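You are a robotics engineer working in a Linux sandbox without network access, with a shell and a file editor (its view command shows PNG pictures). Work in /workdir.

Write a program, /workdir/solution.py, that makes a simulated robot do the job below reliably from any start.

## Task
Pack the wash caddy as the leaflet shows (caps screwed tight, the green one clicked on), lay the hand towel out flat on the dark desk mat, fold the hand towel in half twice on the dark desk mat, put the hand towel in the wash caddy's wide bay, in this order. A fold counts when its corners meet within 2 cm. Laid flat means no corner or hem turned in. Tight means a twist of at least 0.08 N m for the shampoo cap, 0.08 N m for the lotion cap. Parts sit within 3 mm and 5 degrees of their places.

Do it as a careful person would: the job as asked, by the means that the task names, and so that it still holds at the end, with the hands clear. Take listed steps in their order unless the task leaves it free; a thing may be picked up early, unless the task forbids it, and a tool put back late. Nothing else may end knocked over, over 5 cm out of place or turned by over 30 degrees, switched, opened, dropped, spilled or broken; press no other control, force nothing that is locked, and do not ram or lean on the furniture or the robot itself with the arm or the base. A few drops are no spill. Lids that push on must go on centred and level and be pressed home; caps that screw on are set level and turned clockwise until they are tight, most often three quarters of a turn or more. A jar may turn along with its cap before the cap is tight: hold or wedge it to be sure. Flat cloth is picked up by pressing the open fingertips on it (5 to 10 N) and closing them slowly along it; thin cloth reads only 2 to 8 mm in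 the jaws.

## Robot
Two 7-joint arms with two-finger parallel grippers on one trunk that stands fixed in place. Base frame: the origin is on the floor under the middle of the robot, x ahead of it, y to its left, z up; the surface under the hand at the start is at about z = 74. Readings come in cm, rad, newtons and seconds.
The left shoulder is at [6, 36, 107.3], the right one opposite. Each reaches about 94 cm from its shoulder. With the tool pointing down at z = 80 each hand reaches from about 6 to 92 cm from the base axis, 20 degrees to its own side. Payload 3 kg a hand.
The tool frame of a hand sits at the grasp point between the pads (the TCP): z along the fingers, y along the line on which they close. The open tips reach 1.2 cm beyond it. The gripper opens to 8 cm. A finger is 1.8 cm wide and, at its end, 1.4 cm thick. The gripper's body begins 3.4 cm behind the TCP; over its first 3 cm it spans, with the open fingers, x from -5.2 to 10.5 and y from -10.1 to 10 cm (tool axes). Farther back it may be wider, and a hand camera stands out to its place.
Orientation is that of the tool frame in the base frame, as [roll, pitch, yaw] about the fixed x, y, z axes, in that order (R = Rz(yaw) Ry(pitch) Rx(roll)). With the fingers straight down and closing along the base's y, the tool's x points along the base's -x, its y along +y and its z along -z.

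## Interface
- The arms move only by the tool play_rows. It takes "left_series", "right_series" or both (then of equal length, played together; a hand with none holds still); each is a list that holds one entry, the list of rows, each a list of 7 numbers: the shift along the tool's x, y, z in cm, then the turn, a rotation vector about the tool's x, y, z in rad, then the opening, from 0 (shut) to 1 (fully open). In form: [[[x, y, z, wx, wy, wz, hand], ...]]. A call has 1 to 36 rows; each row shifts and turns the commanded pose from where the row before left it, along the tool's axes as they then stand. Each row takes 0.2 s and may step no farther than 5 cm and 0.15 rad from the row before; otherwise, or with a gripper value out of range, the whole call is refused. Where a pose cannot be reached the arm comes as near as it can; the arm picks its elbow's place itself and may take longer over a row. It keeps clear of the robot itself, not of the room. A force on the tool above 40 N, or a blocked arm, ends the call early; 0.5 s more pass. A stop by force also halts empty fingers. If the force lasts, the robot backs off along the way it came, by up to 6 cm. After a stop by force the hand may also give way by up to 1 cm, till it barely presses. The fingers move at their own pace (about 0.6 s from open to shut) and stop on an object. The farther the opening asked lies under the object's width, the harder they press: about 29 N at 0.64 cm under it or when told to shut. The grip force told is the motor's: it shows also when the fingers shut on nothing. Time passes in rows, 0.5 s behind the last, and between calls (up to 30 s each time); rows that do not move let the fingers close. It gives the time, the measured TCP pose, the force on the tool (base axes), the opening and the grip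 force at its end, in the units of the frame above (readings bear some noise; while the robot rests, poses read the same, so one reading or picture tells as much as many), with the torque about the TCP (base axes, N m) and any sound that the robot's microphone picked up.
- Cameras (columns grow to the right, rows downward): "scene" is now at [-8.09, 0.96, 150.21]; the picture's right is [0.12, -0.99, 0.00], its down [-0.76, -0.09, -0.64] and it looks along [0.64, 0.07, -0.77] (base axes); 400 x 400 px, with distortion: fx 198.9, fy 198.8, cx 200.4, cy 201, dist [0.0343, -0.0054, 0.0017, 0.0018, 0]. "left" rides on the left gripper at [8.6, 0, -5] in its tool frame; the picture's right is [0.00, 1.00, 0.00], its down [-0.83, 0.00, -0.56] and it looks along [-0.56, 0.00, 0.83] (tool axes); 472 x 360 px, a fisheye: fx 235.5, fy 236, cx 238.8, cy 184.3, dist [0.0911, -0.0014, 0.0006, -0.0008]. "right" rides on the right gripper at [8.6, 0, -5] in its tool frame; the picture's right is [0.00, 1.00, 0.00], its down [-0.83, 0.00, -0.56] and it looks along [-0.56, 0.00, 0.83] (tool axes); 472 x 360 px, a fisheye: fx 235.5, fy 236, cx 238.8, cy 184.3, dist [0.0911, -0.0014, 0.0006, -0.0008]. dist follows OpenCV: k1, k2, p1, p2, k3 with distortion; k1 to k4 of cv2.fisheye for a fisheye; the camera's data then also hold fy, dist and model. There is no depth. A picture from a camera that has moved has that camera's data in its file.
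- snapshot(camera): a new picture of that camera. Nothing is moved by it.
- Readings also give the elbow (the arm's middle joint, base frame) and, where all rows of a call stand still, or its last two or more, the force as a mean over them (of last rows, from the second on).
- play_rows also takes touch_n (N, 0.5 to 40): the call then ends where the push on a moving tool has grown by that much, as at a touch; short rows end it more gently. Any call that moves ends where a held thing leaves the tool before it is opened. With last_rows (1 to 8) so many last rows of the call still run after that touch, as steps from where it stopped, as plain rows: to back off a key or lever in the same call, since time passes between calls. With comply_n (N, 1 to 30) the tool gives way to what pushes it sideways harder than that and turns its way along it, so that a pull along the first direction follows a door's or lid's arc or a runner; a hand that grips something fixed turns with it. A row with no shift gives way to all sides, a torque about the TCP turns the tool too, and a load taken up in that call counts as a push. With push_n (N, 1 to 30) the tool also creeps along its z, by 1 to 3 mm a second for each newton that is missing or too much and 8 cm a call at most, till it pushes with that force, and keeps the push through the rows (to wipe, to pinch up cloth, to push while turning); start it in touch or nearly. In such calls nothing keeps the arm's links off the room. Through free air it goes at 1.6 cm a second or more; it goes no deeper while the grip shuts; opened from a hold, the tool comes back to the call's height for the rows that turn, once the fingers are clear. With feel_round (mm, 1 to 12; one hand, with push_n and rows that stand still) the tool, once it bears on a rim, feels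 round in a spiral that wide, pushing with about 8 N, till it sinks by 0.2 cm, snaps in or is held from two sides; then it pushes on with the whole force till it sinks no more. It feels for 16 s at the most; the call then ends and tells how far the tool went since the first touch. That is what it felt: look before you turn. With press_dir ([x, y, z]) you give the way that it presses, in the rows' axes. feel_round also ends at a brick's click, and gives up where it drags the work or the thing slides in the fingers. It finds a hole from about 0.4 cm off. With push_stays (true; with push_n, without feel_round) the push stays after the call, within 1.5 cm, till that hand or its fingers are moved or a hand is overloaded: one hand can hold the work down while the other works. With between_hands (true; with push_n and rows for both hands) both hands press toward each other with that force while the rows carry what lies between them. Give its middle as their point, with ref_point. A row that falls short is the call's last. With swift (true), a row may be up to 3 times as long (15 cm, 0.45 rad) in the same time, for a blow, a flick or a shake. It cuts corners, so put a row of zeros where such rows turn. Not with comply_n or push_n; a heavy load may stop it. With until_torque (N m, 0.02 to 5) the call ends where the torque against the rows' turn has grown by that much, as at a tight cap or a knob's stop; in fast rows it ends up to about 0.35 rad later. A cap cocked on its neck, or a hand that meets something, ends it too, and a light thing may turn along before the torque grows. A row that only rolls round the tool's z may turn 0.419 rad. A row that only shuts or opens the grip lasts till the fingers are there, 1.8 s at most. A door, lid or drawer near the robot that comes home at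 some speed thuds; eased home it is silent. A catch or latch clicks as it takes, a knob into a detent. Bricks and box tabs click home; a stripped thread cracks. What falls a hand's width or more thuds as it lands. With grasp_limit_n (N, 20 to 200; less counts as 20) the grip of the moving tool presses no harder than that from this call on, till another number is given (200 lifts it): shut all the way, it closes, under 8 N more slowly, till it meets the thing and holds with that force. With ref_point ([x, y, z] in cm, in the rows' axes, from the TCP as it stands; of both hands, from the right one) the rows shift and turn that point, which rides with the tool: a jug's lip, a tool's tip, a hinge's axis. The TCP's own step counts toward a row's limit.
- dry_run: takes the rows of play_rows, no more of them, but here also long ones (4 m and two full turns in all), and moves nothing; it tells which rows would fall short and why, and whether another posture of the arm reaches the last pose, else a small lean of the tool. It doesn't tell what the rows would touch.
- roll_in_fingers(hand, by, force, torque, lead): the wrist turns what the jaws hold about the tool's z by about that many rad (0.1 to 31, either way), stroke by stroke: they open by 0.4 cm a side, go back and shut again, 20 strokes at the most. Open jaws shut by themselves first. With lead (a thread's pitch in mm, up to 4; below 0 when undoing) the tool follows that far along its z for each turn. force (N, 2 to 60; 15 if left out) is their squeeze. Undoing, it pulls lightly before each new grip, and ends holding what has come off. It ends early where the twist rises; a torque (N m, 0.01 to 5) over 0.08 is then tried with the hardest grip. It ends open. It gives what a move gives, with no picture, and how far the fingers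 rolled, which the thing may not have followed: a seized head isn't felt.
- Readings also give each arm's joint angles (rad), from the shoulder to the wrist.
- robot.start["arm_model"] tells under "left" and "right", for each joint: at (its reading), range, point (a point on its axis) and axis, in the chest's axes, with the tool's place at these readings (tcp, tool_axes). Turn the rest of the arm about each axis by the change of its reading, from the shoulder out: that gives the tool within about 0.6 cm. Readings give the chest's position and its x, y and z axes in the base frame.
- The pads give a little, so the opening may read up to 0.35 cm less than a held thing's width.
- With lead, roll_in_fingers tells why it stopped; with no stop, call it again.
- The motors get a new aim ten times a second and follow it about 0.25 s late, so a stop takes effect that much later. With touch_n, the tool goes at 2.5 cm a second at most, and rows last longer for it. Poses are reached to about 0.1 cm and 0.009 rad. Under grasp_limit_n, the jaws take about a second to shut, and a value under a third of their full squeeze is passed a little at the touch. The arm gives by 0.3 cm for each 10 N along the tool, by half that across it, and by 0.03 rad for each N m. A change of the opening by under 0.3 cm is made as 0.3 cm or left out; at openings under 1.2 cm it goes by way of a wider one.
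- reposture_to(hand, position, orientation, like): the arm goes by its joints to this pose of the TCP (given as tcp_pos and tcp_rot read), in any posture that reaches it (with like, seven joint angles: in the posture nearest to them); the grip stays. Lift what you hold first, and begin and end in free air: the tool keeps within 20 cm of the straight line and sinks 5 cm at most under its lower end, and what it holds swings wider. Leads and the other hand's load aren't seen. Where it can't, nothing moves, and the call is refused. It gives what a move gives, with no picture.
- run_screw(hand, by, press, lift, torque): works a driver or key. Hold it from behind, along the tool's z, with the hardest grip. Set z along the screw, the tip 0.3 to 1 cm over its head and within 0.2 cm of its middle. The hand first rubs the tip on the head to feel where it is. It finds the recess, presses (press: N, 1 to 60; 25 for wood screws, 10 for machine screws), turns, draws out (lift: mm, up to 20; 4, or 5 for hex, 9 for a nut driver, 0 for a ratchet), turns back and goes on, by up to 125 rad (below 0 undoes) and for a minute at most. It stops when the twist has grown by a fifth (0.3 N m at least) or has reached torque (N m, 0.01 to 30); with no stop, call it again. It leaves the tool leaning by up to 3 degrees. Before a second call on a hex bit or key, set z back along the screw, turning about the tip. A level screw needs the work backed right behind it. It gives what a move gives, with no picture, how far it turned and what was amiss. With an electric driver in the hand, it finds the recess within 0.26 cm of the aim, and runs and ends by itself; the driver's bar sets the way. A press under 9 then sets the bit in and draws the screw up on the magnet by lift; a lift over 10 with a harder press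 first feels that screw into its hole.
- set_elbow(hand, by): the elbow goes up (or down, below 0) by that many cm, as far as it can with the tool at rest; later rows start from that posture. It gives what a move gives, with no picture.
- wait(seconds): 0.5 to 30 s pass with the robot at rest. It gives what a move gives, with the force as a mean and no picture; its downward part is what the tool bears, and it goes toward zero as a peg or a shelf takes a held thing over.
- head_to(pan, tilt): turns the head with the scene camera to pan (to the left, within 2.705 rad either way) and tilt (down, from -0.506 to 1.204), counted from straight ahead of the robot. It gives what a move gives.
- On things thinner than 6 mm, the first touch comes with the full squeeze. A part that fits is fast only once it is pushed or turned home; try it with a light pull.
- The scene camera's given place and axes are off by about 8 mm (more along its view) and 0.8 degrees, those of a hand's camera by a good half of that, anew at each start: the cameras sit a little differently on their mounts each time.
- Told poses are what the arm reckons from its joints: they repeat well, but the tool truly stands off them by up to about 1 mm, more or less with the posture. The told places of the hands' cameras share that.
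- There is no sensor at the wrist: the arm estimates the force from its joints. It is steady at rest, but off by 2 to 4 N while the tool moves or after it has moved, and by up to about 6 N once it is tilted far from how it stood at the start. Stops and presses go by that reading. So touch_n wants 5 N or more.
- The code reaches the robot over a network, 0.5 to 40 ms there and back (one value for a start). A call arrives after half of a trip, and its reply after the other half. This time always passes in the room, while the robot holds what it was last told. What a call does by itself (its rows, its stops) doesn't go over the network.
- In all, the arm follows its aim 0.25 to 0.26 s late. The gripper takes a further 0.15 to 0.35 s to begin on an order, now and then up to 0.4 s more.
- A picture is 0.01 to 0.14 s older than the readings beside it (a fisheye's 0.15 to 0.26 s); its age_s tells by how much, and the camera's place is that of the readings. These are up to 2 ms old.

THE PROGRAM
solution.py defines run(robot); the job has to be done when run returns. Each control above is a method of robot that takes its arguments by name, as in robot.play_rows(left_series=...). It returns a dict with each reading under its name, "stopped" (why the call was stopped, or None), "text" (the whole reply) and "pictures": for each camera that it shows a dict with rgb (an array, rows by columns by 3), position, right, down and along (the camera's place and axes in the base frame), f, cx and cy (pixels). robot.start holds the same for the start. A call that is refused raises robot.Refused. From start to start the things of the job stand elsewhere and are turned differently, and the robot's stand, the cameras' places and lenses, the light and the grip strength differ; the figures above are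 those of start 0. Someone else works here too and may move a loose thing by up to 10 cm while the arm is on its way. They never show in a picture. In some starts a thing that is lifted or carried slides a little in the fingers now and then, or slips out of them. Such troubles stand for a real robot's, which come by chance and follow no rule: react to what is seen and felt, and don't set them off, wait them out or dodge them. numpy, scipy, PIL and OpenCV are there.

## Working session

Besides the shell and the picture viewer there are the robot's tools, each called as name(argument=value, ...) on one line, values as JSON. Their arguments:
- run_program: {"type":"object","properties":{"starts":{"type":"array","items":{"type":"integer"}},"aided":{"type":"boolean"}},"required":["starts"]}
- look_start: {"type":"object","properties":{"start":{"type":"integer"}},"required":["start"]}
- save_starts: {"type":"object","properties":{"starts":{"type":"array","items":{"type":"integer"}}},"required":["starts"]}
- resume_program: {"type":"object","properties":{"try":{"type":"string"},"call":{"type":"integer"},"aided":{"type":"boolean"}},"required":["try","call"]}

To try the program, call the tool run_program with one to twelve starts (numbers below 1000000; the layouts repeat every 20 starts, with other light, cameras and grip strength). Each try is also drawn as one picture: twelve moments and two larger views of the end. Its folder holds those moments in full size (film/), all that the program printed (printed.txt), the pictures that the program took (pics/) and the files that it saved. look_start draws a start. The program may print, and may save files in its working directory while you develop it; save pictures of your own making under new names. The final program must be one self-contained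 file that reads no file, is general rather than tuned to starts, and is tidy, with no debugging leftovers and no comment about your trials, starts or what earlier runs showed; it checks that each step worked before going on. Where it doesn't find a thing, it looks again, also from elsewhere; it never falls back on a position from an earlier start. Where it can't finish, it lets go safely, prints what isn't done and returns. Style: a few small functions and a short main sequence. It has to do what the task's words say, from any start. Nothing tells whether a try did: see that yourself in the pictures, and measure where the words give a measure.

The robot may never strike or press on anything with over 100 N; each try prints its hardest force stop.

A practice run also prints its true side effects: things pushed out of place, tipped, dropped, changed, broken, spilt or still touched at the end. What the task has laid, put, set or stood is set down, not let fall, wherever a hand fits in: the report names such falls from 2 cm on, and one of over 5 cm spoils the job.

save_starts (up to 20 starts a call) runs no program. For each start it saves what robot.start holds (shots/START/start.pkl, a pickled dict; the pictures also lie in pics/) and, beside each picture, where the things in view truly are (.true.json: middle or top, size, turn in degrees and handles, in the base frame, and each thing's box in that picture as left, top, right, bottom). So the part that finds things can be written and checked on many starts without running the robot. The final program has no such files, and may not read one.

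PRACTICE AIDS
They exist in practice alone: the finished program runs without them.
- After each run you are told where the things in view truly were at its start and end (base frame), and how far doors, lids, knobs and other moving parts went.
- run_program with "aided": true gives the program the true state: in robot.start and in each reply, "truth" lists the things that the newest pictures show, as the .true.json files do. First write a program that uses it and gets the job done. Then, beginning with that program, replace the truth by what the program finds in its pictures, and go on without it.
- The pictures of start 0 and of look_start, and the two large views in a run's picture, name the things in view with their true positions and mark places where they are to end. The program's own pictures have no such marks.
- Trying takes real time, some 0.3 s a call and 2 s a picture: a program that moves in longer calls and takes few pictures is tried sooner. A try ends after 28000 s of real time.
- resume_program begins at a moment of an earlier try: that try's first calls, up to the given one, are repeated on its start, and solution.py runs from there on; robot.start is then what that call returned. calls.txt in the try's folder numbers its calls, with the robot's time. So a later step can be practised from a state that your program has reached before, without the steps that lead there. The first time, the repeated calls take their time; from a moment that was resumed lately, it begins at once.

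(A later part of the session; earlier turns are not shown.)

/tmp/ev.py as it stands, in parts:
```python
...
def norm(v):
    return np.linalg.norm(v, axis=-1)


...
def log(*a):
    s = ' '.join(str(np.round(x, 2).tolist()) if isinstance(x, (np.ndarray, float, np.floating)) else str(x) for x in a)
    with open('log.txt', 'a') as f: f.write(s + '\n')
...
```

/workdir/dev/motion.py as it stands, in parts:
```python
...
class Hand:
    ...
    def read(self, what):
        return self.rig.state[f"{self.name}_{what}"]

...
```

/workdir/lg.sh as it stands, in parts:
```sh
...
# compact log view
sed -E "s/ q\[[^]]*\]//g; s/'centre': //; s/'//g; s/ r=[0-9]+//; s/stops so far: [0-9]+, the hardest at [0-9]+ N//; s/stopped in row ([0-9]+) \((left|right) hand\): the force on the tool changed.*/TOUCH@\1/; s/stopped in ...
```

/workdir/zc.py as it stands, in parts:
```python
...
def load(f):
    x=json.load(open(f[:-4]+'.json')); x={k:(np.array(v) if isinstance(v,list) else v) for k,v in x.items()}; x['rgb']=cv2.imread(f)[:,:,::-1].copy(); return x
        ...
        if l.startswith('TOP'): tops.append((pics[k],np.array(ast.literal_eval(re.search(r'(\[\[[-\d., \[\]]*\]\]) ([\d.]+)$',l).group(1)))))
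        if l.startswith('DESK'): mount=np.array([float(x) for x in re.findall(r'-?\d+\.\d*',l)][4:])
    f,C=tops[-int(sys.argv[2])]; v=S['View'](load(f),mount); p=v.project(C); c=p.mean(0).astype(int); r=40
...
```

View /workdir/v/a.png

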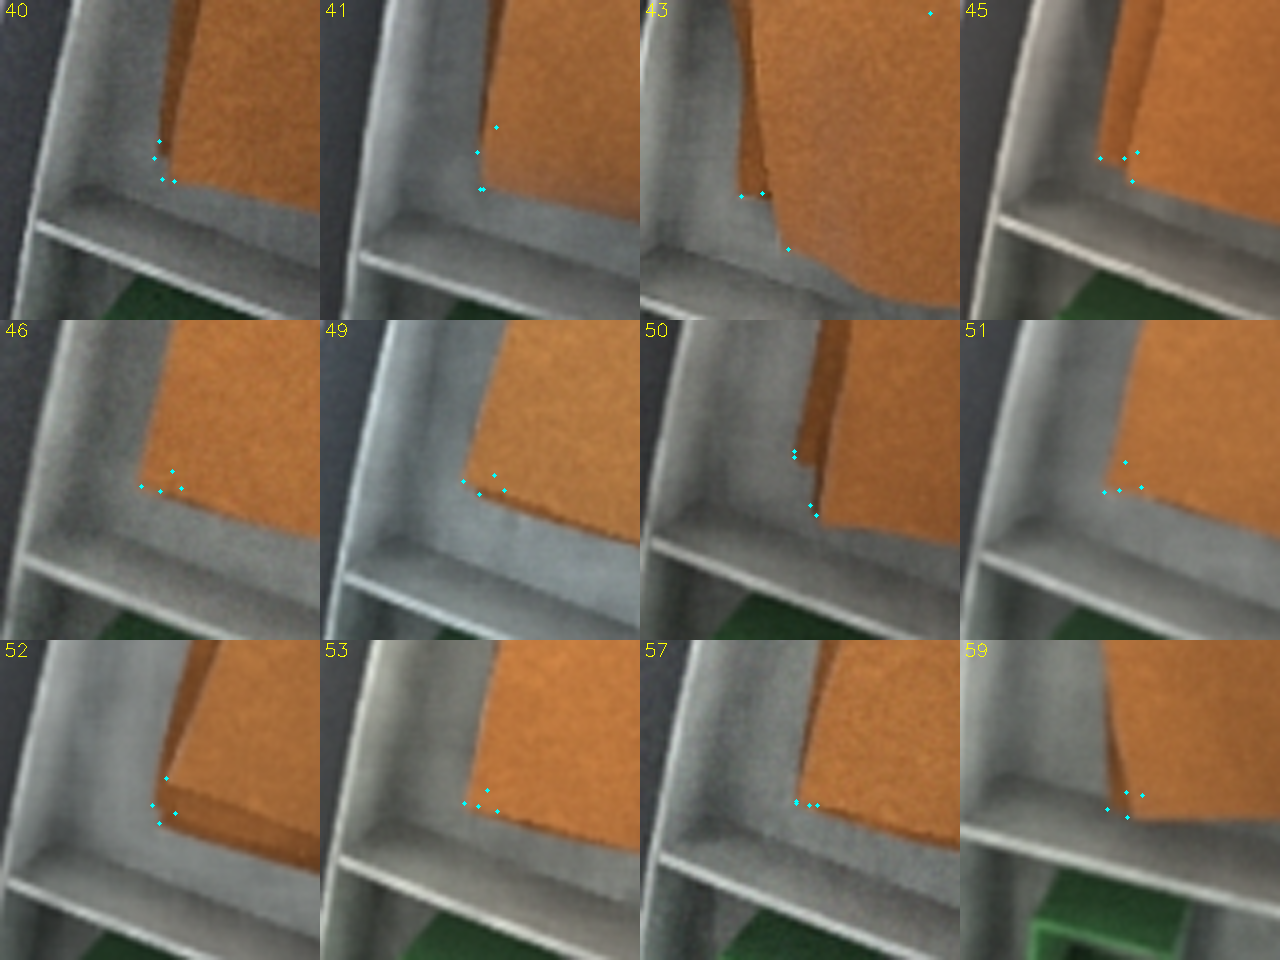

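```bash
cd /workdir; for r in 024 025 026; do for d in runs/${r}_start*; do g=$(grep -B1 '^G3' $d/log.txt >/dev/null && awk '/^PINCH/{p=$2} /^G3/{print p; exit}' $d/log.txt); echo -n "${d#runs/} $g; "; done; echo; done; python3 xl.py 024 -v | grep -E '^[0-9]' | sed -E 's/ pre [^a-z]*/ /' | cut -c1-130; python3 ph.py 026 2; for s in 43 46 50; do grep -B9 -A5 '^G3' runs/026_start$s/log.txt | grep -v snap | sed -E 's/ q\[[^]]*\]//; s/r=[0-9]+//' | cut -c1-200; echo; done
```

```text
024_start0 [1.82]; 024_start1 [1.67]; 024_start13 [1.55]; 024_start18 [1.39]; 024_start19 [1.72]; 024_start2 [1.77]; 024_start3 [1.81]; 024_start4 [1.63]; 024_start6 [1.51]; 024_start7 [1.83]; 024_start8 [1.91]; 024_start9 [1.84]; 
025_start0 ; 025_start1 [1.48]; 025_start13 [1.68]; 025_start18 [1.76]; 025_start19 [1.61]; 025_start2 [1.7]; 025_start3 [1.88]; 025_start4 [1.61]; 025_start6 [1.74]; 025_start7 [1.86]; 025_start8 [1.73]; 025_start9 [2.05]; 
026_start40 [1.66]; 026_start41 [1.75]; 026_start43 [1.52]; 026_start45 [1.9]; 026_start46 [1.97]; 026_start49 [1.82]; 026_start50 [1.73]; 026_start51 [1.75]; 026_start52 [1.68]; 026_start53 [1.87]; 026_start57 [1.86]; 026_start59 [1.76]; 
0 lat3=0 d3=2.5 a2.2( 0.9, 1.0)( 0.9, 0.9)( 1.7, 2.0) b1.9( 0.2, 1.2)(-0.0, 1.1)( 0.8, 1.9) c3.1( 0.1, 1.1)(-0.7,-0.5)( 0.0, 0.8) 
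1 lat3=2 d3=2.5 b2.3(-0.1, 0.3)( 0.1, 0.1)( 0.4, 0.9) c2.5(-0.0,-0.3)(-0.2,-0.4)( 0.3, 0.5) d2.7(-0.4, 0.4)(-0.2, 1.0)( 0.1, 2.2) 
2 lat3=3.5 d3=2.5 c1.0( 0.1,-0.4)(-0.2,-0.6)( 0.4,-0.3) d2.9( 0.2,-2.7)(-0.0,-2.7)( 1.3,-1.7) e0.9( 0.3,-0.5)( 0.1,-0.4)( 0.9, 0.2
3 lat3=0 d3=2.5 d2.5(-0.3,-0.9)(-0.3,-1.4)( 0.2,-0.9) e2.5(-0.0,-1.0)( 0.1,-1.2)( 0.6,-1.3) f2.9(-0.5,-2.0)( 0.7,-1.9)( 1.5,-1.7) 
4 lat3=2 d3=2.5 e1.4( 1.5, 0.7)( 1.3, 0.5)( 1.4, 0.4) f1.5(-0.1,-1.3)( 0.5,-0.7)( 0.6,-0.9) g1.3( 0.2,-0.6)( 0.3,-0.1)( 0.4,-0.4) 
6 lat3=3.5 d3=2.5 g2.4( 0.3, 0.3)( 0.2,-0.3)( 0.4,-0.7) h2.4( 0.3, 0.1)(-0.3,-0.3)( 0.1,-0.3) a2.4( 0.3, 0.2)(-0.4,-0.6)( 0.1,-0.4
7 lat3=0 d3=2.5 h3.2(-0.6,-0.9)(-1.2,-2.2)(-0.7,-2.4) a3.1(-1.9,-0.3)(-1.3,-2.0)(-0.8,-2.0) b2.1(-0.0,-0.5)(-0.7,-0.9)(-0.5,-1.2) 
8 lat3=2 d3=2.5 a6.7(-0.2,-6.2)( 0.1,-6.0)( 0.3,-5.7) b0.8( 0.1, 0.1)( 0.5, 0.3)( 0.4, 0.0) c3.0(-0.9,-2.4)(-0.4,-1.9)(-0.4,-2.0) 
9 lat3=0 d3=2.5 b3.9(-0.9, 0.0)(-2.6,-0.3)(-2.7,-0.4) c5.2(-1.0,-1.4)(-3.3,-2.6)(-3.4,-2.5) d3.8(-1.2,-0.9)(-2.9,-1.2)(-2.6,-0.7) 
13 lat3=2 d3=2.5 f2.2( 0.1,-1.8)(-0.1,-1.5)(-0.4,-1.0) g1.3(-0.2,-0.5)(-0.5,-0.3)(-0.5, 0.2) h3.6(-0.7,-3.1)( 0.0,-3.0)(-0.0,-2.1)
18 lat3=3.5 d3=2.5 c2.5(-0.4,-0.2)(-1.3,-0.1)(-1.2,-0.2) d2.4(-0.1, 1.2)(-0.8, 1.9)(-0.7, 1.9) e5.2( 1.7, 4.3)( 1.9, 5.4)( 1.8, 5.
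19 lat3=3.5 d3=2.5 d1.6(-0.4,-0.4)(-0.5, 0.4)(-0.4, 1.2) e2.0(-1.4,-0.7)(-0.8,-0.2)(-0.8, 0.7) f1.5(-0.9,-0.2)(-0.5, 0.3)(-0.6, 1.
40 [0.72] pre(3.8,3.0,-0.3)(3.8,4.2,-2.0) G2(4.2,-0.0,1.8)(3.4,0.9,-1.2) REL2(4.2,-1.3,0.5)(3.3,1.5,-0.2) ->(4.4,-2.7,-3.7)(4.1,-2.6,-2.3)
41 [0.7] pre(3.3,2.6,-1.9)(4.4,4.6,-1.7) G2(2.8,-0.2,1.5)(2.9,2.9,-1.0) REL2(2.9,-1.1,0.5)(3.5,2.7,0.8) ->(3.2,-2.7,-3.5)(4.5,-2.9,-3.2)
43 [0.74] pre(4.3,3.3,-1.1)(4.1,4.5,-2.5) G2(3.9,-0.1,2.0)(3.2,1.5,-1.0) REL2(4.1,-1.3,1.0)(3.4,1.8,0.1) ->(4.5,-2.8,-3.6)(4.4,-2.7,-2.8)
45 [1.25] pre(4.2,3.8,-0.8)(4.3,4.6,-1.5) G2(3.9,1.2,1.6)(3.4,2.2,-0.3) REL2(4.2,-0.3,1.2)(3.3,3.0,0.2) ->(4.3,-3.1,-3.8)(4.5,-2.4,-3.1)
46 [0.71] pre(3.8,2.9,-0.4)(4.1,4.1,-2.5) G2(3.9,-0.5,2.1)(3.4,1.0,-1.5) REL2(4.0,-1.8,0.0)(3.5,1.6,-0.3) ->(4.7,-2.5,-3.8)(4.4,-2.3,-2.4)
49 [0.69] pre(4.0,3.1,-0.7)(3.7,4.4,-2.5) G2(4.0,-0.6,2.0)(3.1,1.1,-1.3) REL2(4.3,-1.4,0.5)(3.2,1.5,-0.2) ->(4.7,-2.6,-4.0)(4.1,-2.6,-2.5)
50 [0.68] pre(4.1,3.3,-0.6)(4.1,4.4,-2.3) G2(3.9,-0.9,2.4)(3.4,1.2,-1.1) REL2(4.4,-1.8,0.3)(3.4,1.6,-0.1) ->(5.0,-2.7,-3.8)(4.8,-2.4,-2.5)
51 [0.74] pre(4.0,3.1,-0.5)(3.8,4.6,-2.2) G2(3.5,-0.9,2.6)(2.9,1.3,-1.2) REL2(4.2,-1.8,0.2)(3.1,1.6,-0.1) ->(4.6,-2.5,-3.7)(4.0,-2.6,-2.2)
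52 [0.74] pre(3.7,3.1,-0.8)(3.0,4.8,-2.5) G2(3.8,0.0,1.7)(2.5,0.8,-1.1) REL2(3.9,-1.1,1.0)(2.4,1.5,-0.2) ->(4.2,-2.6,-3.7)(3.1,-2.6,-2.2)
53 [0.74] pre(3.9,3.4,-0.7)(4.0,4.4,-2.5) G2(3.7,-0.4,2.4)(3.2,1.2,-1.0) REL2(4.1,-1.7,0.5)(3.4,1.7,-0.2) ->(4.6,-2.7,-3.6)(4.4,-2.5,-2.3)
57 [0.67] pre(4.1,3.3,-0.8)(3.7,4.7,-2.4) G2(4.0,-0.5,2.1)(3.3,0.9,-1.3) REL2(4.0,-1.9,0.1)(3.3,1.6,-0.4) ->(4.5,-2.8,-3.7)(4.2,-2.7,-2.3)
59 [0.66] pre(4.1,3.1,-1.1)(3.0,4.7,-2.2) G2(3.7,0.3,1.9)(2.0,1.4,-1.4) REL2(4.0,-1.3,1.2)(2.0,1.9,0.2) ->(4.5,-3.1,-3.5)(3.2,-2.8,-2.6)
FOLDED? [14.83, 21.04] 0.26 0.0
MOVE bay
  #143 t=357.4    l:p[65.19, 14.59, 80.34] F[-1.6, 0.0, 1.0] g8.0
  #144 t=360.0   {'touch_n': 5} l:p[65.26, 14.54, 76.77] F[-1.2, 0.3, 3.3] g7.98 stopped in row 10 (left hand): the force on the tool changed by as much as was asked; the commanded pose now lies on th
  #145 t=361.9   {'push_n': 10.0, 'press_dir': [-0.0, -0.0, 1.0]} l:p[65.29, 14.53, 76.54] F[-2.0, 1.0, 9.7] g7.98
  #146 t=366.3   {'push_n': 10.0, 'press_dir': [-0.0, -0.0, 1.0]} l:p[65.14, 11.08, 76.55] F[-3.4, 3.4, 10.8] g1.56
  #147 t=367.4    l:p[64.85, 11.03, 77.46] F[-1.5, 0.4, -0.7] g1.52
PINCH [1.52]
G3 [[64.85, 11.03, 77.46, -0.07, -0.0, 0.0]] [[68.6, 0.6, 76.2], [68.5, 0.1, 75.6], [68.4, 0.0, 75.0], [68.4, 0.3, 74.4]]
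  #149 t=370.7    l:p[64.37, 4.05, 97.99] F[-2.4, 0.3, -2.6] g1.52
  #150 t=374.8    l:p[37.57, -24.49, 97.94] F[-2.6, 1.1, 1.0] g1.45
H3 [[37.57, -24.49, 97.94, -1.57, 0.0, -0.0]] [[36.2, -30.5, 88.2], [37.3, -28.3, 86.0], [37.8, -27.6, 84.0], [39.5, -28.0, 82.8]]
  #152 t=380.1    l:p[54.02, -24.38, 80.56] F[-1.3, 0.8, -0.1] g1.45

FOLDED? [14.92, 21.69] 0.27 0.0
MOVE bay
  #112 t=270.6    l:p[56.53, 12.53, 80.39] F[-1.8, 1.9, 0.2] g8.01
  #113 t=273.1   {'touch_n': 5} l:p[56.5, 12.55, 76.93] F[-2.8, -0.3, 2.6] g7.97 stopped in row 10 (left hand): the force on the tool changed by as much as was asked; the commanded pose now lies on th
  #114 t=275.0   {'push_n': 10.0, 'press_dir': [-0.0, -0.0, 1.0]} l:p[56.51, 12.53, 76.59] F[-3.7, -0.6, 9.7] g7.94
  #115 t=279.4   {'push_n': 10.0, 'press_dir': [-0.0, -0.0, 1.0]} l:p[56.24, 9.12, 76.67] F[-2.8, 2.1, 10.9] g2.01
  #116 t=280.5    l:p[56.06, 9.1, 77.74] F[-2.3, 0.0, -1.2] g1.97
PINCH [1.97]
G3 [[56.06, 9.1, 77.74, -0.1, 0.0, -0.0]] [[59.1, -1.7, 75.3], [59.0, -1.5, 76.7], [58.8, -1.4, 74.3], [58.2, -1.9, 74.9]]
  #118 t=283.6    l:p[55.42, 2.09, 98.05] F[-1.4, 0.8, -1.4] g1.97
  #119 t=287.7    l:p[27.5, -24.37, 97.97] F[-2.8, 0.9, -0.8] g1.89
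H3 [[27.5, -24.37, 97.97, -1.57, -0.0, 0.0]] [[25.8, -29.8, 87.0], [24.3, -29.0, 87.4], [26.6, -28.7, 85.3], [26.4, -28.1, 85.4]]
  #121 t=292.9    l:p[44.07, -24.38, 80.52] F[-4.8, 1.3, 1.3] g1.89

FOLDED? [15.19, 21.21] 0.27 0.0
MOVE bay
  #145 t=360.2    l:p[64.33, 23.39, 80.31] F[0.5, -0.1, -0.2] g7.99
  #146 t=362.6   {'touch_n': 5} l:p[64.45, 23.3, 76.91] F[0.3, 0.0, 4.0] g7.99 stopped in row 9 (left hand): the force on the tool changed by as much as was asked; the commanded pose now lies on the r
  #147 t=364.5   {'push_n': 10.0, 'press_dir': [-0.0, -0.0, 1.0]} l:p[64.49, 23.3, 76.61] F[-1.0, 0.2, 9.7] g7.97
  #148 t=368.9   {'push_n': 10.0, 'press_dir': [-0.0, -0.0, 1.0]} l:p[64.95, 19.96, 76.67] F[-0.2, 4.4, 10.4] g1.76
  #149 t=370.0    l:p[64.8, 19.85, 77.74] F[-1.0, 0.4, -0.2] g1.73
PINCH [1.73]
G3 [[64.8, 19.85, 77.74, 0.1, 0.0, 0.0]] [[71.1, 11.1, 75.4], [70.9, 11.4, 76.7], [70.2, 10.5, 74.3], [69.9, 10.3, 75.1]]
  #151 t=373.2    l:p[65.51, 12.82, 97.99] F[0.1, -0.6, -0.7] g1.71
  #152 t=377.3    l:p[37.61, -14.54, 97.87] F[-0.4, -0.2, -0.1] g1.66
H3 [[37.61, -14.54, 97.87, -1.57, -0.0, -0.0]] [[36.1, -21.0, 88.0], [33.9, -19.8, 88.7], [37.8, -20.0, 85.0], [36.7, -19.3, 85.7]]
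  #154 t=382.5    l:p[54.01, -14.4, 80.52] F[-1.3, -0.1, 0.6] g1.66
```

```bash
cd /workdir; python3 ph.py 026 1; cat > f1.py <<'E'
# fold 1 bookkeeping: vision error of flat corners, motion of the lower corners, hand at release rel. lower corners
import sys,glob,re,numpy as np,ast
def f(v): return '('+','.join(f'{x:4.1f}' for x in v)+')'
for run in sys.argv[1:]:
  for d in sorted(glob.glob(f'/workdir/runs/{run}_start*'),key=lambda d:int(d.split('start')[1])):
    L=open(d+'/log.txt').read().split('\n'); out=''; rel=False
    for l in L:
        if l.startswith('TOP'):
            m=re.search(r'(\[\(.*\)\]) (\[\[[-\d., \[\]]*\]\]) ([\d.]+)$',l)
            if not m: continue
            last=np.array(ast.literal_eval(m.group(2))); tips=np.array([t[0] for t in ast.literal_eval(m.group(1))])
            if rel:
                rel=False; C=last[o][:,:2]
                out+=' lower moved'+f(R@(C[1]-F[1]))+f(R@(C[2]-F[2]))+' up-low'+f(R@(C[0]-C[1]))+f(R@(C[3]-C[2]))
        if l.startswith('G1'):
            c=last[:,:2]-last[:,:2].mean(0); o=np.argsort(np.arctan2(c[:,1],c[:,0])); F=last[o][:,:2]; al=(F[2]-F[1])/np.linalg.norm(F[2]-F[1]); R=np.array([[al[1],-al[0]],al])
            out='vis'+''.join(f(R@(tips[np.linalg.norm(tips-p,axis=1).argmin()]-p)) for p in F)
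        if l.startswith('REL1'):
            a,b=l[5:].split(']] [['); H=np.array(ast.literal_eval(a+']]')); rel=True
            out+=' hand'+f(R@(H[0][:2]-F[1]))+f(R@(H[1][:2]-F[2]))
    print(d.split('_')[-1][5:],out)
E
python3 f1.py 026 025
```

```text
40 [0.46, 0.43] pre(-3.5,-1.9,-2.6)(-3.4,1.3,-2.5) G1(0.2,-1.6,-1.1)(0.1,1.1,-1.3) REL1(0.2,-1.5,-1.2)(-0.2,0.9,-1.4) ->(3.6,-1.2,-1.5)(3.3,0.9,-0.5)
41 [0.45, 0.28] pre(-3.6,-1.9,-2.5)(-3.4,1.5,-2.2) G1(-0.1,-1.8,-1.2)(0.0,0.3,-0.2) REL1(-0.2,-1.8,-1.2)(0.0,0.4,-0.2) ->(2.6,-1.2,-1.3)(1.5,0.2,-1.9)
43 [0.51, 0.55] pre(-3.4,-1.7,-2.6)(-4.0,1.4,-2.6) G1(0.0,-1.4,-1.2)(0.1,1.0,-1.2) REL1(-0.2,-1.4,-1.2)(-0.1,1.0,-1.1) ->(2.2,-1.0,-0.3)(3.6,1.0,-1.2)
45 [0.49, 0.65] pre(-3.3,-1.2,-2.7)(-3.2,1.7,-2.7) G1(0.1,-1.1,-1.2)(0.0,1.5,-1.4) REL1(-0.0,-1.0,-1.2)(-0.2,1.5,-1.3) ->(3.4,-1.0,-1.2)(3.5,1.6,-1.2)
46 [0.44, 0.44] pre(-3.5,-1.4,-2.8)(-3.1,1.0,-2.6) G1(0.1,-1.0,-1.3)(0.1,0.7,-1.3) REL1(-0.1,-1.0,-1.3)(-0.1,0.7,-1.3) ->(3.1,-0.9,-1.1)(3.1,0.6,-0.4)
49 [0.42, 0.42] pre(-3.8,-1.3,-2.4)(-3.5,1.5,-2.6) G1(0.0,-1.0,-1.2)(0.0,1.0,-1.4) REL1(-0.1,-1.1,-1.2)(-0.1,1.0,-1.3) ->(3.3,-1.1,-1.3)(3.7,1.0,-0.9)
50 [0.43, 0.41] pre(-3.6,-1.0,-2.7)(-3.3,1.5,-2.5) G1(-0.0,-0.7,-1.2)(0.1,1.0,-1.3) REL1(-0.1,-0.7,-1.2)(-0.1,0.9,-1.4) ->(2.8,-0.4,-0.9)(3.3,0.9,-0.8)
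51 [0.58, 0.41] pre(-3.5,-1.7,-2.7)(-3.5,1.5,-2.6) G1(0.0,-1.4,-1.3)(0.1,0.9,-1.3) REL1(-0.1,-1.4,-1.2)(-0.1,0.9,-1.3) ->(3.3,-1.2,-1.4)(3.4,0.7,-0.9)
52 [0.46, 0.39] pre(-3.8,-1.2,-2.7)(-3.4,1.8,-2.7) G1(-0.1,-0.2,0.0)(0.1,0.8,-1.4) REL1(-0.2,-0.2,0.0)(-0.1,0.8,-1.3) ->(2.8,-0.8,-1.5)(3.7,0.7,-0.9)
53 [0.42, 0.42] pre(-3.6,-1.2,-2.7)(-3.3,1.5,-2.6) G1(0.0,-1.0,-1.1)(0.1,0.8,-1.4) REL1(-0.1,-1.0,-1.1)(-0.1,0.8,-1.3) ->(3.2,-1.0,-1.4)(3.6,0.7,-0.7)
57 [0.46, 0.42] pre(-3.4,-1.3,-2.7)(-3.3,1.4,-2.7) G1(0.1,-1.1,-1.2)(0.1,0.8,-1.4) REL1(-0.1,-1.0,-1.2)(-0.1,0.7,-1.3) ->(3.2,-0.9,-1.5)(3.6,0.6,-0.9)
59 [0.42, 0.44] pre(-3.6,-1.4,-2.7)(-3.8,1.4,-2.5) G1(-0.0,-1.3,-1.1)(0.1,0.7,-1.3) REL1(-0.2,-1.2,-1.1)(-0.0,0.7,-1.2) ->(2.9,-1.3,-1.4)(3.7,0.7,-1.2)
40 vis(-0.0, 0.2)( 0.3, 0.0)( 0.1, 0.4)(-0.1, 0.3) hand(-2.8, 0.8)(-3.6,-2.0) lower moved( 0.9, 0.1)(-0.4, 0.1) up-low(-0.1,-0.5)( 0.0,-1.2)
41 vis( 0.0, 0.3)( 0.1,-0.1)( 0.6, 0.3)( 0.0, 0.2) hand(-3.1, 0.9)(-3.1,-2.3) lower moved( 0.5,-0.4)(-0.6,-0.1) up-low(-1.0, 0.1)(-1.0,-2.1)
43 vis(-0.2, 0.1)(-0.4,-0.4)( 0.3, 0.2)( 0.4, 0.3) hand(-3.5, 0.6)(-3.5,-2.2) lower moved(-0.5,-0.2)( 0.0, 0.0) up-low(-0.8,-0.2)( 0.1,-1.2)
45 vis(-0.4,-0.4)( 0.1,-0.0)( 0.1, 0.2)(-0.3, 0.0) hand(-3.2, 1.0)(-3.6,-2.4) lower moved(-0.0,-0.1)(-0.1, 0.0) up-low( 0.2, 0.1)(-0.0,-0.8)
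46 vis(-0.2,-0.2)( 0.6,-0.4)( 0.1, 0.3)(-0.4, 0.4) hand(-2.6,-0.0)(-3.6,-1.9) lower moved( 1.0,-0.3)(-0.2,-0.1) up-low(-0.5,-0.6)(-0.3,-1.2)
49 vis( 0.1,-0.3)( 0.4,-0.3)(-0.1,-0.1)(-0.0, 0.1) hand(-2.8, 0.4)(-3.7,-2.3) lower moved( 0.9,-0.2)(-0.3,-0.0) up-low(-0.4,-0.5)( 0.3,-1.3)
50 vis( 0.1,-0.7)( 0.5,-0.1)( 0.0, 0.3)(-0.1, 0.0) hand(-2.6, 0.3)(-3.7,-1.8) lower moved( 0.9,-0.0)(-0.5, 0.2) up-low(-0.7,-0.1)( 0.0,-1.1)
51 vis(-0.1, 0.0)(-0.0,-0.1)( 0.2, 0.1)(-0.1, 0.1) hand(-3.2, 0.6)(-3.6,-2.1) lower moved( 0.5,-0.1)(-0.4, 0.1) up-low(-0.4,-0.5)( 0.2,-1.5)
52 vis( 0.1,-0.3)( 0.5,-0.2)( 0.0, 0.0)(-0.1,-0.1) hand(-2.7, 0.3)(-3.6,-2.0) lower moved( 0.9,-0.1)(-0.6, 0.3) up-low(-0.8,-0.4)( 0.7,-1.6)
53 vis(-0.1,-0.4)( 0.4,-0.2)( 0.1, 0.3)(-0.2, 0.1) hand(-2.7, 0.3)(-3.6,-1.8) lower moved( 0.5,-0.2)( 0.0,-0.1) up-low(-0.1,-0.5)(-0.1,-1.0)
57 vis(-0.2,-0.3)( 0.2,-0.2)(-0.1, 0.3)(-0.2, 0.2) hand(-3.0, 0.2)(-3.7,-1.8) lower moved( 0.6,-0.3)(-0.4, 0.2) up-low(-0.4,-0.4)( 0.3,-1.4)
59 vis( 0.0,-0.2)(-0.2,-0.2)( 0.7,-0.2)( 0.3, 0.3) hand(-3.4, 0.1)(-3.1,-1.9) lower moved( 0.1,-0.1)(-0.5, 0.3) up-low(-0.6,-1.0)( 1.0,-1.6)
0 
1 vis( 0.1,-0.2)( 0.4,-0.2)( 0.1,-0.0)( 0.1, 0.3) hand(-3.1, 0.2)(-3.4,-2.1) lower moved( 0.4,-0.1)(-0.3, 0.1) up-low(-0.2,-0.7)( 0.3,-1.6)
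2 vis(-0.2, 0.0)(-0.0,-0.3)( 0.6, 0.3)( 0.4, 0.3) hand(-3.5, 0.7)(-2.9,-2.2) lower moved( 0.7,-0.1)( 0.0, 0.0) up-low(-1.4,-0.6)( 0.8,-1.4)
3 vis(-0.3,-0.4)( 0.2,-0.4)( 0.0, 0.3)( 0.0, 0.0) hand(-3.3, 0.4)(-3.5,-2.2) lower moved( 0.7,-0.0)(-0.6, 0.1) up-low(-0.7,-0.5)( 0.5,-1.5)
4 vis( 0.0,-0.2)( 0.8,-0.4)(-0.1, 0.4)(-0.1,-0.1) hand(-2.7, 0.4)(-3.6,-2.0) lower moved( 1.0,-0.3)(-0.2,-0.1) up-low(-0.5,-0.4)( 0.0,-0.8)
6 vis(-0.2,-0.2)( 0.6,-0.4)( 0.2, 0.7)(-0.4, 0.2) hand(-2.9, 0.7)(-3.2,-2.1) lower moved( 0.8,-0.0)(-0.6, 0.2) up-low(-0.5,-0.4)( 0.6,-1.3)
7 vis( 0.0,-0.5)( 0.3,-0.5)( 0.5, 0.0)( 0.1, 0.1) hand(-3.1, 0.1)(-2.9,-2.1) lower moved( 0.7,-0.1)(-0.1,-0.0) up-low(-0.4,-0.7)( 0.5,-1.2)
8 vis(-0.1,-0.5)( 0.2,-0.1)( 0.2, 0.7)(-0.1, 0.2) hand(-3.3, 0.5)(-3.2,-1.4) lower moved( 0.2,-0.2)(-0.3, 0.3) up-low(-0.1,-0.3)( 0.7,-1.1)
9 vis(-0.0,-0.3)( 0.4,-0.1)( 0.3, 0.7)(-0.2, 0.5) hand(-3.0, 0.6)(-3.1,-1.6) lower moved( 0.6,-0.2)(-0.2, 0.1) up-low(-0.4,-0.2)( 0.4,-1.2)
13 vis( 0.1,-0.1)( 0.6,-0.3)(-0.0, 0.1)(-0.1,-0.1) hand(-2.9, 0.2)(-3.4,-2.1) lower moved( 0.8,-0.2)(-0.6, 0.2) up-low(-0.6,-0.6)( 0.8,-1.3)
18 vis(-0.1,-0.3)( 0.3,-0.2)( 0.4, 0.4)( 0.2, 0.5) hand(-3.2, 0.5)(-3.1,-1.9) lower moved( 0.5,-0.1)(-0.2, 0.1) up-low(-0.9,-0.4)( 0.7,-1.4)
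19 vis(-0.0,-0.5)( 0.3,-0.2)(-0.3, 0.3)(-0.5, 0.1) hand(-3.1, 0.3)(-3.7,-1.9) lower moved( 0.4,-0.2)(-0.4, 0.2) up-low(-0.1,-0.2)(-0.2,-1.1)
```

```bash
cd /workdir; cat > f2.py <<'E'
import sys,re,glob,json,ast,cv2,numpy as np
def f(v): return '('+','.join(f'{x:4.1f}' for x in v)+')'
A=[];B=[]
for run in sys.argv[1:]:
  for d in sorted(glob.glob(f'/workdir/runs/{run}_start*'),key=lambda d:int(d.split('start')[1])):
    L=open(d+'/log.txt').read().split('\n'); pics=[f for f in sorted(glob.glob(d+'/pics/*.png')) if '/000_' not in f]; k=-1
    for l in L:
        if ' snap ' in l: k+=1
        if l.startswith('TOP'):
            m=re.search(r'(\[\(.*\)\]) (\[\[[-\d., \[\]]*\]\]) ([\d.]+)$',l)
            if not m: continue
            last=np.array(ast.literal_eval(m.group(2))); tips=np.array([t[0] for t in ast.literal_eval(m.group(1))]); cam=np.array(json.load(open(pics[k][:-4]+'.json'))['position'])
        if l.startswith('G1'):
            c=last[:,:2]-last[:,:2].mean(0); o=np.argsort(np.arctan2(c[:,1],c[:,0])); F=last[o]
            P=cam[:2]+(F[:,:2]-cam[:2])*((cam[2]-74.3)/(cam[2]-F[:,2:]))
            T=np.array([tips[np.linalg.norm(tips-p,axis=1).argmin()] for p in P])
            A.append(P-F[:,:2]); B.append(T-P)
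            print(d.split('_')[-1][5:],'z',f(F[:,2]-74),'parallax',''.join(map(f,P-F[:,:2])),'rest',''.join(map(f,T-P)),'mean',f((T-P).mean(0)),'cam',f(cam-np.r_[F[:,:2].mean(0),74]))
A=np.array(A);B=np.array(B); print(A.mean(0).round(2).tolist(),A.std(0).round(2).tolist()); print(B.mean(0).round(2).tolist(),B.std(0).round(2).tolist(),B.mean(1).std(0))
E
python3 f2.py 025 026 | cut -c1-220
```

```text
1 z ( 0.3, 0.9, 0.5, 0.3) parallax ( 0.0, 0.0)( 0.2,-0.3)( 0.1, 0.1)( 0.0, 0.0) rest ( 0.1,-0.2)( 0.2, 0.1)( 0.0,-0.1)( 0.1, 0.3) mean ( 0.1, 0.0) cam ( 1.0,-0.6,40.0)
2 z ( 0.3, 0.9, 1.5, 0.3) parallax ( 0.0, 0.0)( 0.2,-0.3)( 0.4, 0.7)( 0.0, 0.0) rest (-0.2, 0.0)(-0.2, 0.0)( 0.2,-0.4)( 0.4, 0.3) mean ( 0.0,-0.0) cam ( 0.1,-0.7,39.9)
3 z ( 0.3, 1.1, 0.6, 0.3) parallax ( 0.0,-0.0)( 0.3,-0.4)( 0.1, 0.2)( 0.0, 0.0) rest (-0.3,-0.4)(-0.1, 0.0)(-0.1, 0.1)( 0.0, 0.0) mean (-0.1,-0.1) cam ( 0.8,-0.7,40.0)
4 z ( 0.3, 1.8, 0.5, 0.3) parallax ( 0.0, 0.0)( 0.5,-0.8)( 0.1, 0.1)( 0.0, 0.0) rest ( 0.0,-0.2)( 0.3, 0.4)(-0.2, 0.3)(-0.1,-0.1) mean ( 0.0, 0.1) cam ( 0.3,-1.3,40.0)
6 z ( 0.3, 1.4, 0.3, 0.3) parallax ( 0.0,-0.0)( 0.4,-0.6)( 0.0, 0.0)( 0.0, 0.0) rest (-0.2,-0.2)( 0.1, 0.1)( 0.3, 0.6)(-0.3, 0.3) mean (-0.0, 0.2) cam (-4.2,-2.0,39.9)
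7 z ( 0.3, 0.8, 1.3, 0.3) parallax ( 0.0, 0.0)( 0.2,-0.3)( 0.4, 0.6)( 0.0, 0.0) rest ( 0.0,-0.5)( 0.1,-0.2)( 0.1,-0.6)( 0.1, 0.1) mean ( 0.1,-0.3) cam (-1.3,-1.6,40.0)
8 z ( 0.3, 1.0, 0.3, 0.3) parallax ( 0.0, 0.0)( 0.2,-0.3)( 0.0, 0.0)( 0.0, 0.0) rest (-0.1,-0.5)(-0.0, 0.2)( 0.2, 0.7)(-0.1, 0.2) mean (-0.0, 0.2) cam (-0.3,-2.1,39.9)
9 z ( 0.3, 1.0, 0.4, 0.3) parallax ( 0.0, 0.0)( 0.3,-0.4)( 0.0, 0.1)( 0.0, 0.0) rest ( 0.0,-0.3)( 0.1, 0.3)( 0.3, 0.6)(-0.2, 0.5) mean ( 0.1, 0.3) cam ( 0.6,-0.2,40.0)
13 z ( 0.3, 1.7, 0.3, 0.3) parallax ( 0.0, 0.0)( 0.5,-0.7)( 0.0, 0.0)( 0.0, 0.0) rest ( 0.1,-0.1)( 0.1, 0.3)( 0.0, 0.1)(-0.1,-0.1) mean ( 0.0, 0.1) cam (-1.2,-1.6,40.0)
18 z ( 0.3, 0.6, 1.2, 0.4) parallax ( 0.0, 0.0)( 0.1,-0.2)( 0.3, 0.5)(-0.0, 0.1) rest (-0.1,-0.3)( 0.2,-0.0)( 0.1,-0.1)( 0.2, 0.4) mean ( 0.1, 0.0) cam (-0.1,-0.7,40.0)
19 z ( 0.3, 1.2, 0.5, 0.3) parallax ( 0.0,-0.0)( 0.3,-0.4)( 0.1, 0.1)( 0.0, 0.0) rest ( 0.0,-0.5)(-0.0, 0.2)(-0.4, 0.2)(-0.5, 0.1) mean (-0.2, 0.0) cam ( 0.9,-0.9,39.8)
40 z ( 0.3, 0.9, 1.0, 0.3) parallax ( 0.0, 0.0)( 0.2,-0.3)( 0.3, 0.4)( 0.0, 0.0) rest ( 0.0, 0.2)( 0.1, 0.3)(-0.2, 0.0)(-0.1, 0.3) mean (-0.0, 0.2) cam ( 0.1,-1.1,39.9)
41 z ( 0.4, 1.0, 1.4, 0.7) parallax (-0.0,-0.1)( 0.3,-0.4)( 0.4, 0.6)(-0.1, 0.2) rest ( 0.0, 0.4)(-0.2, 0.3)( 0.2,-0.3)( 0.1,-0.0) mean ( 0.1, 0.1) cam (-0.2,-1.1,40.0)
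43 z ( 0.3, 0.6, 0.3, 0.3) parallax ( 0.0, 0.0)( 0.1,-0.1)( 0.0, 0.0)( 0.0, 0.0) rest (-0.2, 0.1)(-0.5,-0.3)( 0.3, 0.2)( 0.4, 0.3) mean (-0.0, 0.1) cam (-1.0,-1.9,39.8)
45 z ( 0.3, 1.1, 1.3, 0.3) parallax ( 0.0, 0.0)( 0.3,-0.4)( 0.4, 0.6)( 0.0, 0.0) rest (-0.4,-0.4)(-0.2, 0.4)(-0.3,-0.4)(-0.3, 0.0) mean (-0.3,-0.1) cam (-0.2,-2.0,40.0)
46 z ( 0.3, 1.7, 0.6, 0.3) parallax ( 0.0, 0.0)( 0.5,-0.8)( 0.2, 0.1)( 0.0, 0.0) rest (-0.2,-0.2)( 0.0, 0.3)(-0.1, 0.2)(-0.3, 0.5) mean (-0.1, 0.2) cam (-3.0,-1.5,40.0)
49 z ( 0.6, 1.4, 0.4, 0.3) parallax (-0.1,-0.1)( 0.4,-0.6)( 0.0, 0.1)( 0.0, 0.0) rest ( 0.2,-0.2)( 0.0, 0.3)(-0.1,-0.2)( 0.0, 0.1) mean ( 0.0, 0.0) cam ( 0.1,-1.7,40.0)
50 z ( 0.3, 1.0, 0.7, 0.3) parallax ( 0.0,-0.0)( 0.2,-0.4)( 0.1, 0.2)( 0.0, 0.0) rest ( 0.1,-0.7)( 0.3, 0.3)(-0.1, 0.1)(-0.1, 0.0) mean ( 0.0,-0.1) cam ( 0.9,-0.4,39.9)
51 z ( 0.3, 1.1, 0.5, 0.3) parallax ( 0.0, 0.0)( 0.3,-0.4)( 0.1, 0.1)( 0.0, 0.0) rest (-0.1, 0.0)(-0.3, 0.3)( 0.1,-0.0)(-0.1, 0.1) mean (-0.1, 0.1) cam ( 0.9, 0.1,40.0)
52 z ( 0.3, 1.3, 0.6, 0.3) parallax ( 0.0, 0.0)( 0.4,-0.5)( 0.1, 0.2)( 0.0, 0.0) rest ( 0.1,-0.3)( 0.1, 0.3)(-0.1,-0.2)(-0.1,-0.1) mean ( 0.0,-0.1) cam ( 0.7,-1.0,39.9)
53 z ( 0.3, 1.2, 0.6, 0.3) parallax ( 0.0,-0.0)( 0.3,-0.5)( 0.1, 0.2)( 0.0, 0.0) rest (-0.1,-0.4)( 0.1, 0.3)(-0.0, 0.1)(-0.2, 0.1) mean (-0.1, 0.0) cam (-1.1,-1.6,40.0)
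57 z ( 0.3, 1.0, 0.5, 0.3) parallax ( 0.0, 0.0)( 0.2,-0.4)( 0.1, 0.1)( 0.0, 0.0) rest (-0.2,-0.3)(-0.0, 0.2)(-0.2, 0.2)(-0.2, 0.2) mean (-0.2, 0.1) cam ( 1.1,-0.2,40.0)
59 z ( 0.3, 0.3, 1.1, 0.4) parallax ( 0.0, 0.0)( 0.0,-0.0)( 0.3, 0.4)(-0.0, 0.1) rest ( 0.0,-0.2)(-0.2,-0.2)( 0.4,-0.6)( 0.3, 0.2) mean ( 0.1,-0.2) cam ( 0.1,-1.1,39.9)
[[-0.01, -0.01], [0.28, -0.4], [0.15, 0.23], [-0.01, 0.01]] [[0.02, 0.03], [0.12, 0.19], [0.14, 0.22], [0.03, 0.05]]
[[-0.06, -0.23], [0.0, 0.16], [0.03, 0.03], [-0.04, 0.16]] [[0.14, 0.24], [0.19, 0.19], [0.2, 0.34], [0.23, 0.18]] [0.10343738 0.1303949 ]
```

```bash
cd /workdir; cat > offl.py <<'E'
# offline access to the towel views of a run
import sys,re,glob,json,ast,cv2,numpy as np
S={'log':lambda *a:None,'P':{}}
for m in 'base kitsee kitdo towelsee toweldo'.split(): exec(compile(open(f'/workdir/dev/{m}.py').read(),m,'exec'),S)
def load(f):
    x=json.load(open(f[:-4]+'.json')); x={k:(np.array(v) if isinstance(v,list) else v) for k,v in x.items()}; x['rgb']=cv2.imread(f)[:,:,::-1].copy(); return x
def f(v): return '('+','.join(f'{x:4.1f}' for x in v)+')'
def stages(*runs):
    """name, desk, {stage: (view, true corners in the order near right, far right, far left, near left)}"""
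    for run in runs:
      for d in sorted(glob.glob(f'/workdir/runs/{run}_start*'),key=lambda d:int(d.split('start')[1])):
        L=open(d+'/log.txt').read().split('\n'); pics=[f for f in sorted(glob.glob(d+'/pics/*.png')) if '/000_' not in f]; k=-1; out={}; st=None; n=0
        for l in L:
            if ' snap ' in l: k+=1
            if l.startswith('DESK'): v=[float(x) for x in re.findall(r'-?\d+\.\d*',l)]; desk=S['Desk'](v[0],v[1],np.array(v[2:4])); mount=np.array(v[4:])
            if l.startswith('TOP'):
                m=re.search(r'(\[\[[-\d., \[\]]*\]\]) ([\d.]+)$',l)
                if not m: continue
                last=(pics[k],np.array(ast.literal_eval(m.group(1))))
                if st and st not in out: out[st]=last
                st=None
            if l.startswith('G1'): c=last[1][:,:2]-last[1][:,:2].mean(0); o=np.argsort(np.arctan2(c[:,1],c[:,0])); out={0:last}
            if l.startswith('REL'): st=int(l[3])
            if l.startswith('CLOOK') and '[[' in l: n+=1; out[f'c{n}']=(pics[k],np.array(ast.literal_eval(l[l.index('[['):])))
        if out: yield d.split('/')[-1].replace('_start','/'),desk,{s:(S['View'](load(p),mount),C[o]) for s,(p,C) in out.items()}
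def towel(view,desk,h): return S['Towel'](view,np.array([desk.near-4,desk.caddy[1]-8]),np.array([desk.near+50,desk.left+4]),h)
E
cat > f3.py <<'E'
from offl import *
norm,unit,left_of=S['norm'],S['unit'],S['left_of']; rows=[]
for name,desk,G in stages('024','025','026'):
    if 1 not in G: continue
    v,C=G[1]; T=towel(v,desk,74.75); q=S['quad'](T); al=unit(q[3]-q[0]); aw=-left_of(al); R=np.array([aw,al])
    O=(T.outline-q[0])@R.T; Q=(q-q[0])@R.T; X=(C[:,:2]-q[0])@R.T
    def side(y0,y1,far):
        m=(O[:,1]>y0)&(O[:,1]<y1)&((O[:,0]>7)==far); return np.median(O[m,0])
    Ly=Q[3,1]; r=[]
    for (i,j),(a,b),(y0,y1) in (((0,1),(0,1),(2,6)),((3,2),(3,2),(Ly-6,Ly-2))):
        m=(X[i,0]+X[j,0])/2; r+=[m-Q[a,0],m-Q[b,0],m-side(y0,y1,False),m-side(y0,y1,True),X[i,0]-X[j,0]]
    rows.append(r); print(name,f(r[:5]),f(r[5:]))
r=np.array(rows); print(r.mean(0).round(2),r.std(0).round(2)); d=r[:,5:]-r[:,:5]; print('L-R',d.mean(0).round(2),d.std(0).round(2))
for w in (0.3,.5,.7): print(w,(w*d[:,0]+(1-w)*d[:,1]).std().round(2),(w*d[:,2]+(1-w)*d[:,3]).std().round(2),(w*d[:,2]+(1-w)*d[:,1]).std().round(2))
E
python3 f3.py | tail -42
```

```text
024/0 (13.4,-0.3,13.3,-0.0,-0.2) (13.3,-0.4,13.4,-0.1,-0.2)
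024/1 (13.0,-0.7,13.1,-0.6,-0.2) (13.1,-0.1,13.1,-0.2,-0.3)
024/2 (13.6,-0.1,13.4, 0.1,-0.6) (13.2,-1.0,13.4,-0.7, 0.6)
024/3 (13.3,-0.5,13.4,-0.4,-0.6) (12.8,-1.2,13.1,-0.9, 1.0)
024/4 (13.3,-0.5,13.4,-0.4,-0.5) (12.7,-1.4,12.9,-1.1, 0.9)
024/6 (13.3,-0.4,13.3,-0.3,-1.0) (12.6,-1.3,13.0,-1.0, 0.6)
024/7 (13.1,-0.5,13.2,-0.4,-0.5) (13.0,-0.8,13.3,-0.7, 0.1)
024/8 (13.2,-0.4,13.2,-0.4,-0.4) (13.1,-0.9,13.5,-0.6, 0.6)
024/9 (12.8,-1.2,12.9,-1.0,-1.6) (12.9, 0.1,13.3,-0.7,-0.1)
024/13 (13.3,-0.5,13.3,-0.3,-0.6) (12.9,-1.1,13.3,-0.7, 0.4)
024/18 (13.5,-0.1,13.4,-0.2,-0.4) (13.0,-0.9,13.3,-0.7, 0.3)
024/19 (13.7,-0.1,13.6,-0.0,-0.2) (13.5,-0.5,13.7,-0.3, 0.2)
025/1 (13.2,-0.4,13.3,-0.2,-0.2) (12.7,-1.1,13.0,-0.8, 0.3)
025/2 (13.2,-0.5,13.3,-0.3,-1.4) (12.9,-0.9,13.2,-0.9, 0.8)
025/3 (13.4,-0.2,13.5,-0.2,-0.7) (12.8,-1.3,13.2,-0.9, 0.5)
025/4 (13.2,-0.4,13.1,-0.5,-0.5) (13.4,-0.5,13.7,-0.4,-0.0)
025/6 (13.3,-0.3,13.3,-0.3,-0.5) (12.7,-1.2,13.1,-1.0, 0.6)
025/7 (13.6,-0.3,13.6,-0.1,-0.4) (12.8,-1.1,13.1,-1.0, 0.5)
025/8 (13.5,-0.4,13.6,-0.2,-0.1) (13.1,-1.0,13.2,-0.6, 0.7)
025/9 (13.4,-0.4,13.4,-0.3,-0.4) (13.0,-0.9,13.5,-0.7, 0.4)
025/13 (13.1,-0.6,13.2,-0.5,-0.6) (12.8,-1.1,13.1,-0.8, 0.8)
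025/18 (13.2,-0.5,13.3,-0.3,-0.9) (13.1,-0.6,13.4,-0.7, 0.7)
025/19 (13.6,-0.3,13.5,-0.1,-0.1) (13.4,-0.6,13.6,-0.4,-0.2)
026/40 (13.2,-0.5,13.2,-0.2,-0.1) (13.1,-0.8,13.3,-0.5,-0.0)
026/41 (13.5,-0.2,13.4,-0.3,-1.0) (12.9,-0.7,13.1,-0.9,-1.1)
026/43 (13.4,-0.3,13.3,-0.1,-0.8) (13.5,-0.5,13.5,-0.2, 0.2)
026/45 (13.5,-0.3,13.6,-0.2, 0.2) (13.6,-0.3,13.7,-0.1,-0.0)
026/46 (13.1,-0.4,13.3,-0.2,-0.5) (13.2,-0.8,13.5,-0.6,-0.3)
026/49 (13.4,-0.4,13.5,-0.3,-0.4) (13.1,-0.8,13.4,-0.6, 0.3)
026/50 (13.1,-0.6,13.1,-0.6,-0.7) (13.4,-0.6,13.5,-0.5, 0.0)
026/51 (13.5,-0.0,13.5,-0.0,-0.4) (13.2,-0.7,13.4,-0.6, 0.2)
026/52 (13.3,-0.4,13.3,-0.3,-0.8) (12.6,-1.2,13.1,-0.9, 0.7)
026/53 (13.5,-0.5,13.5,-0.3,-0.1) (13.3,-0.8,13.5,-0.5,-0.1)
026/57 (13.5,-0.1,13.5,-0.1,-0.4) (13.1,-0.7,13.5,-0.4, 0.3)
026/59 (13.4,-0.3,13.6, 0.1,-0.6) (12.7,-1.1,13.0,-1.0, 1.1)
[13.34 -0.39 13.35 -0.27 -0.52 13.05 -0.83 13.31 -0.65  0.3 ] [0.19 0.21 0.16 0.2  0.36 0.27 0.34 0.21 0.27 0.44]
L-R [-0.29 -0.44 -0.04 -0.39  0.83] [0.29 0.44 0.25 0.32 0.6 ]
0.3 0.38 0.29 0.36
0.5 0.34 0.27 0.32
0.7 0.31 0.26 0.28
```

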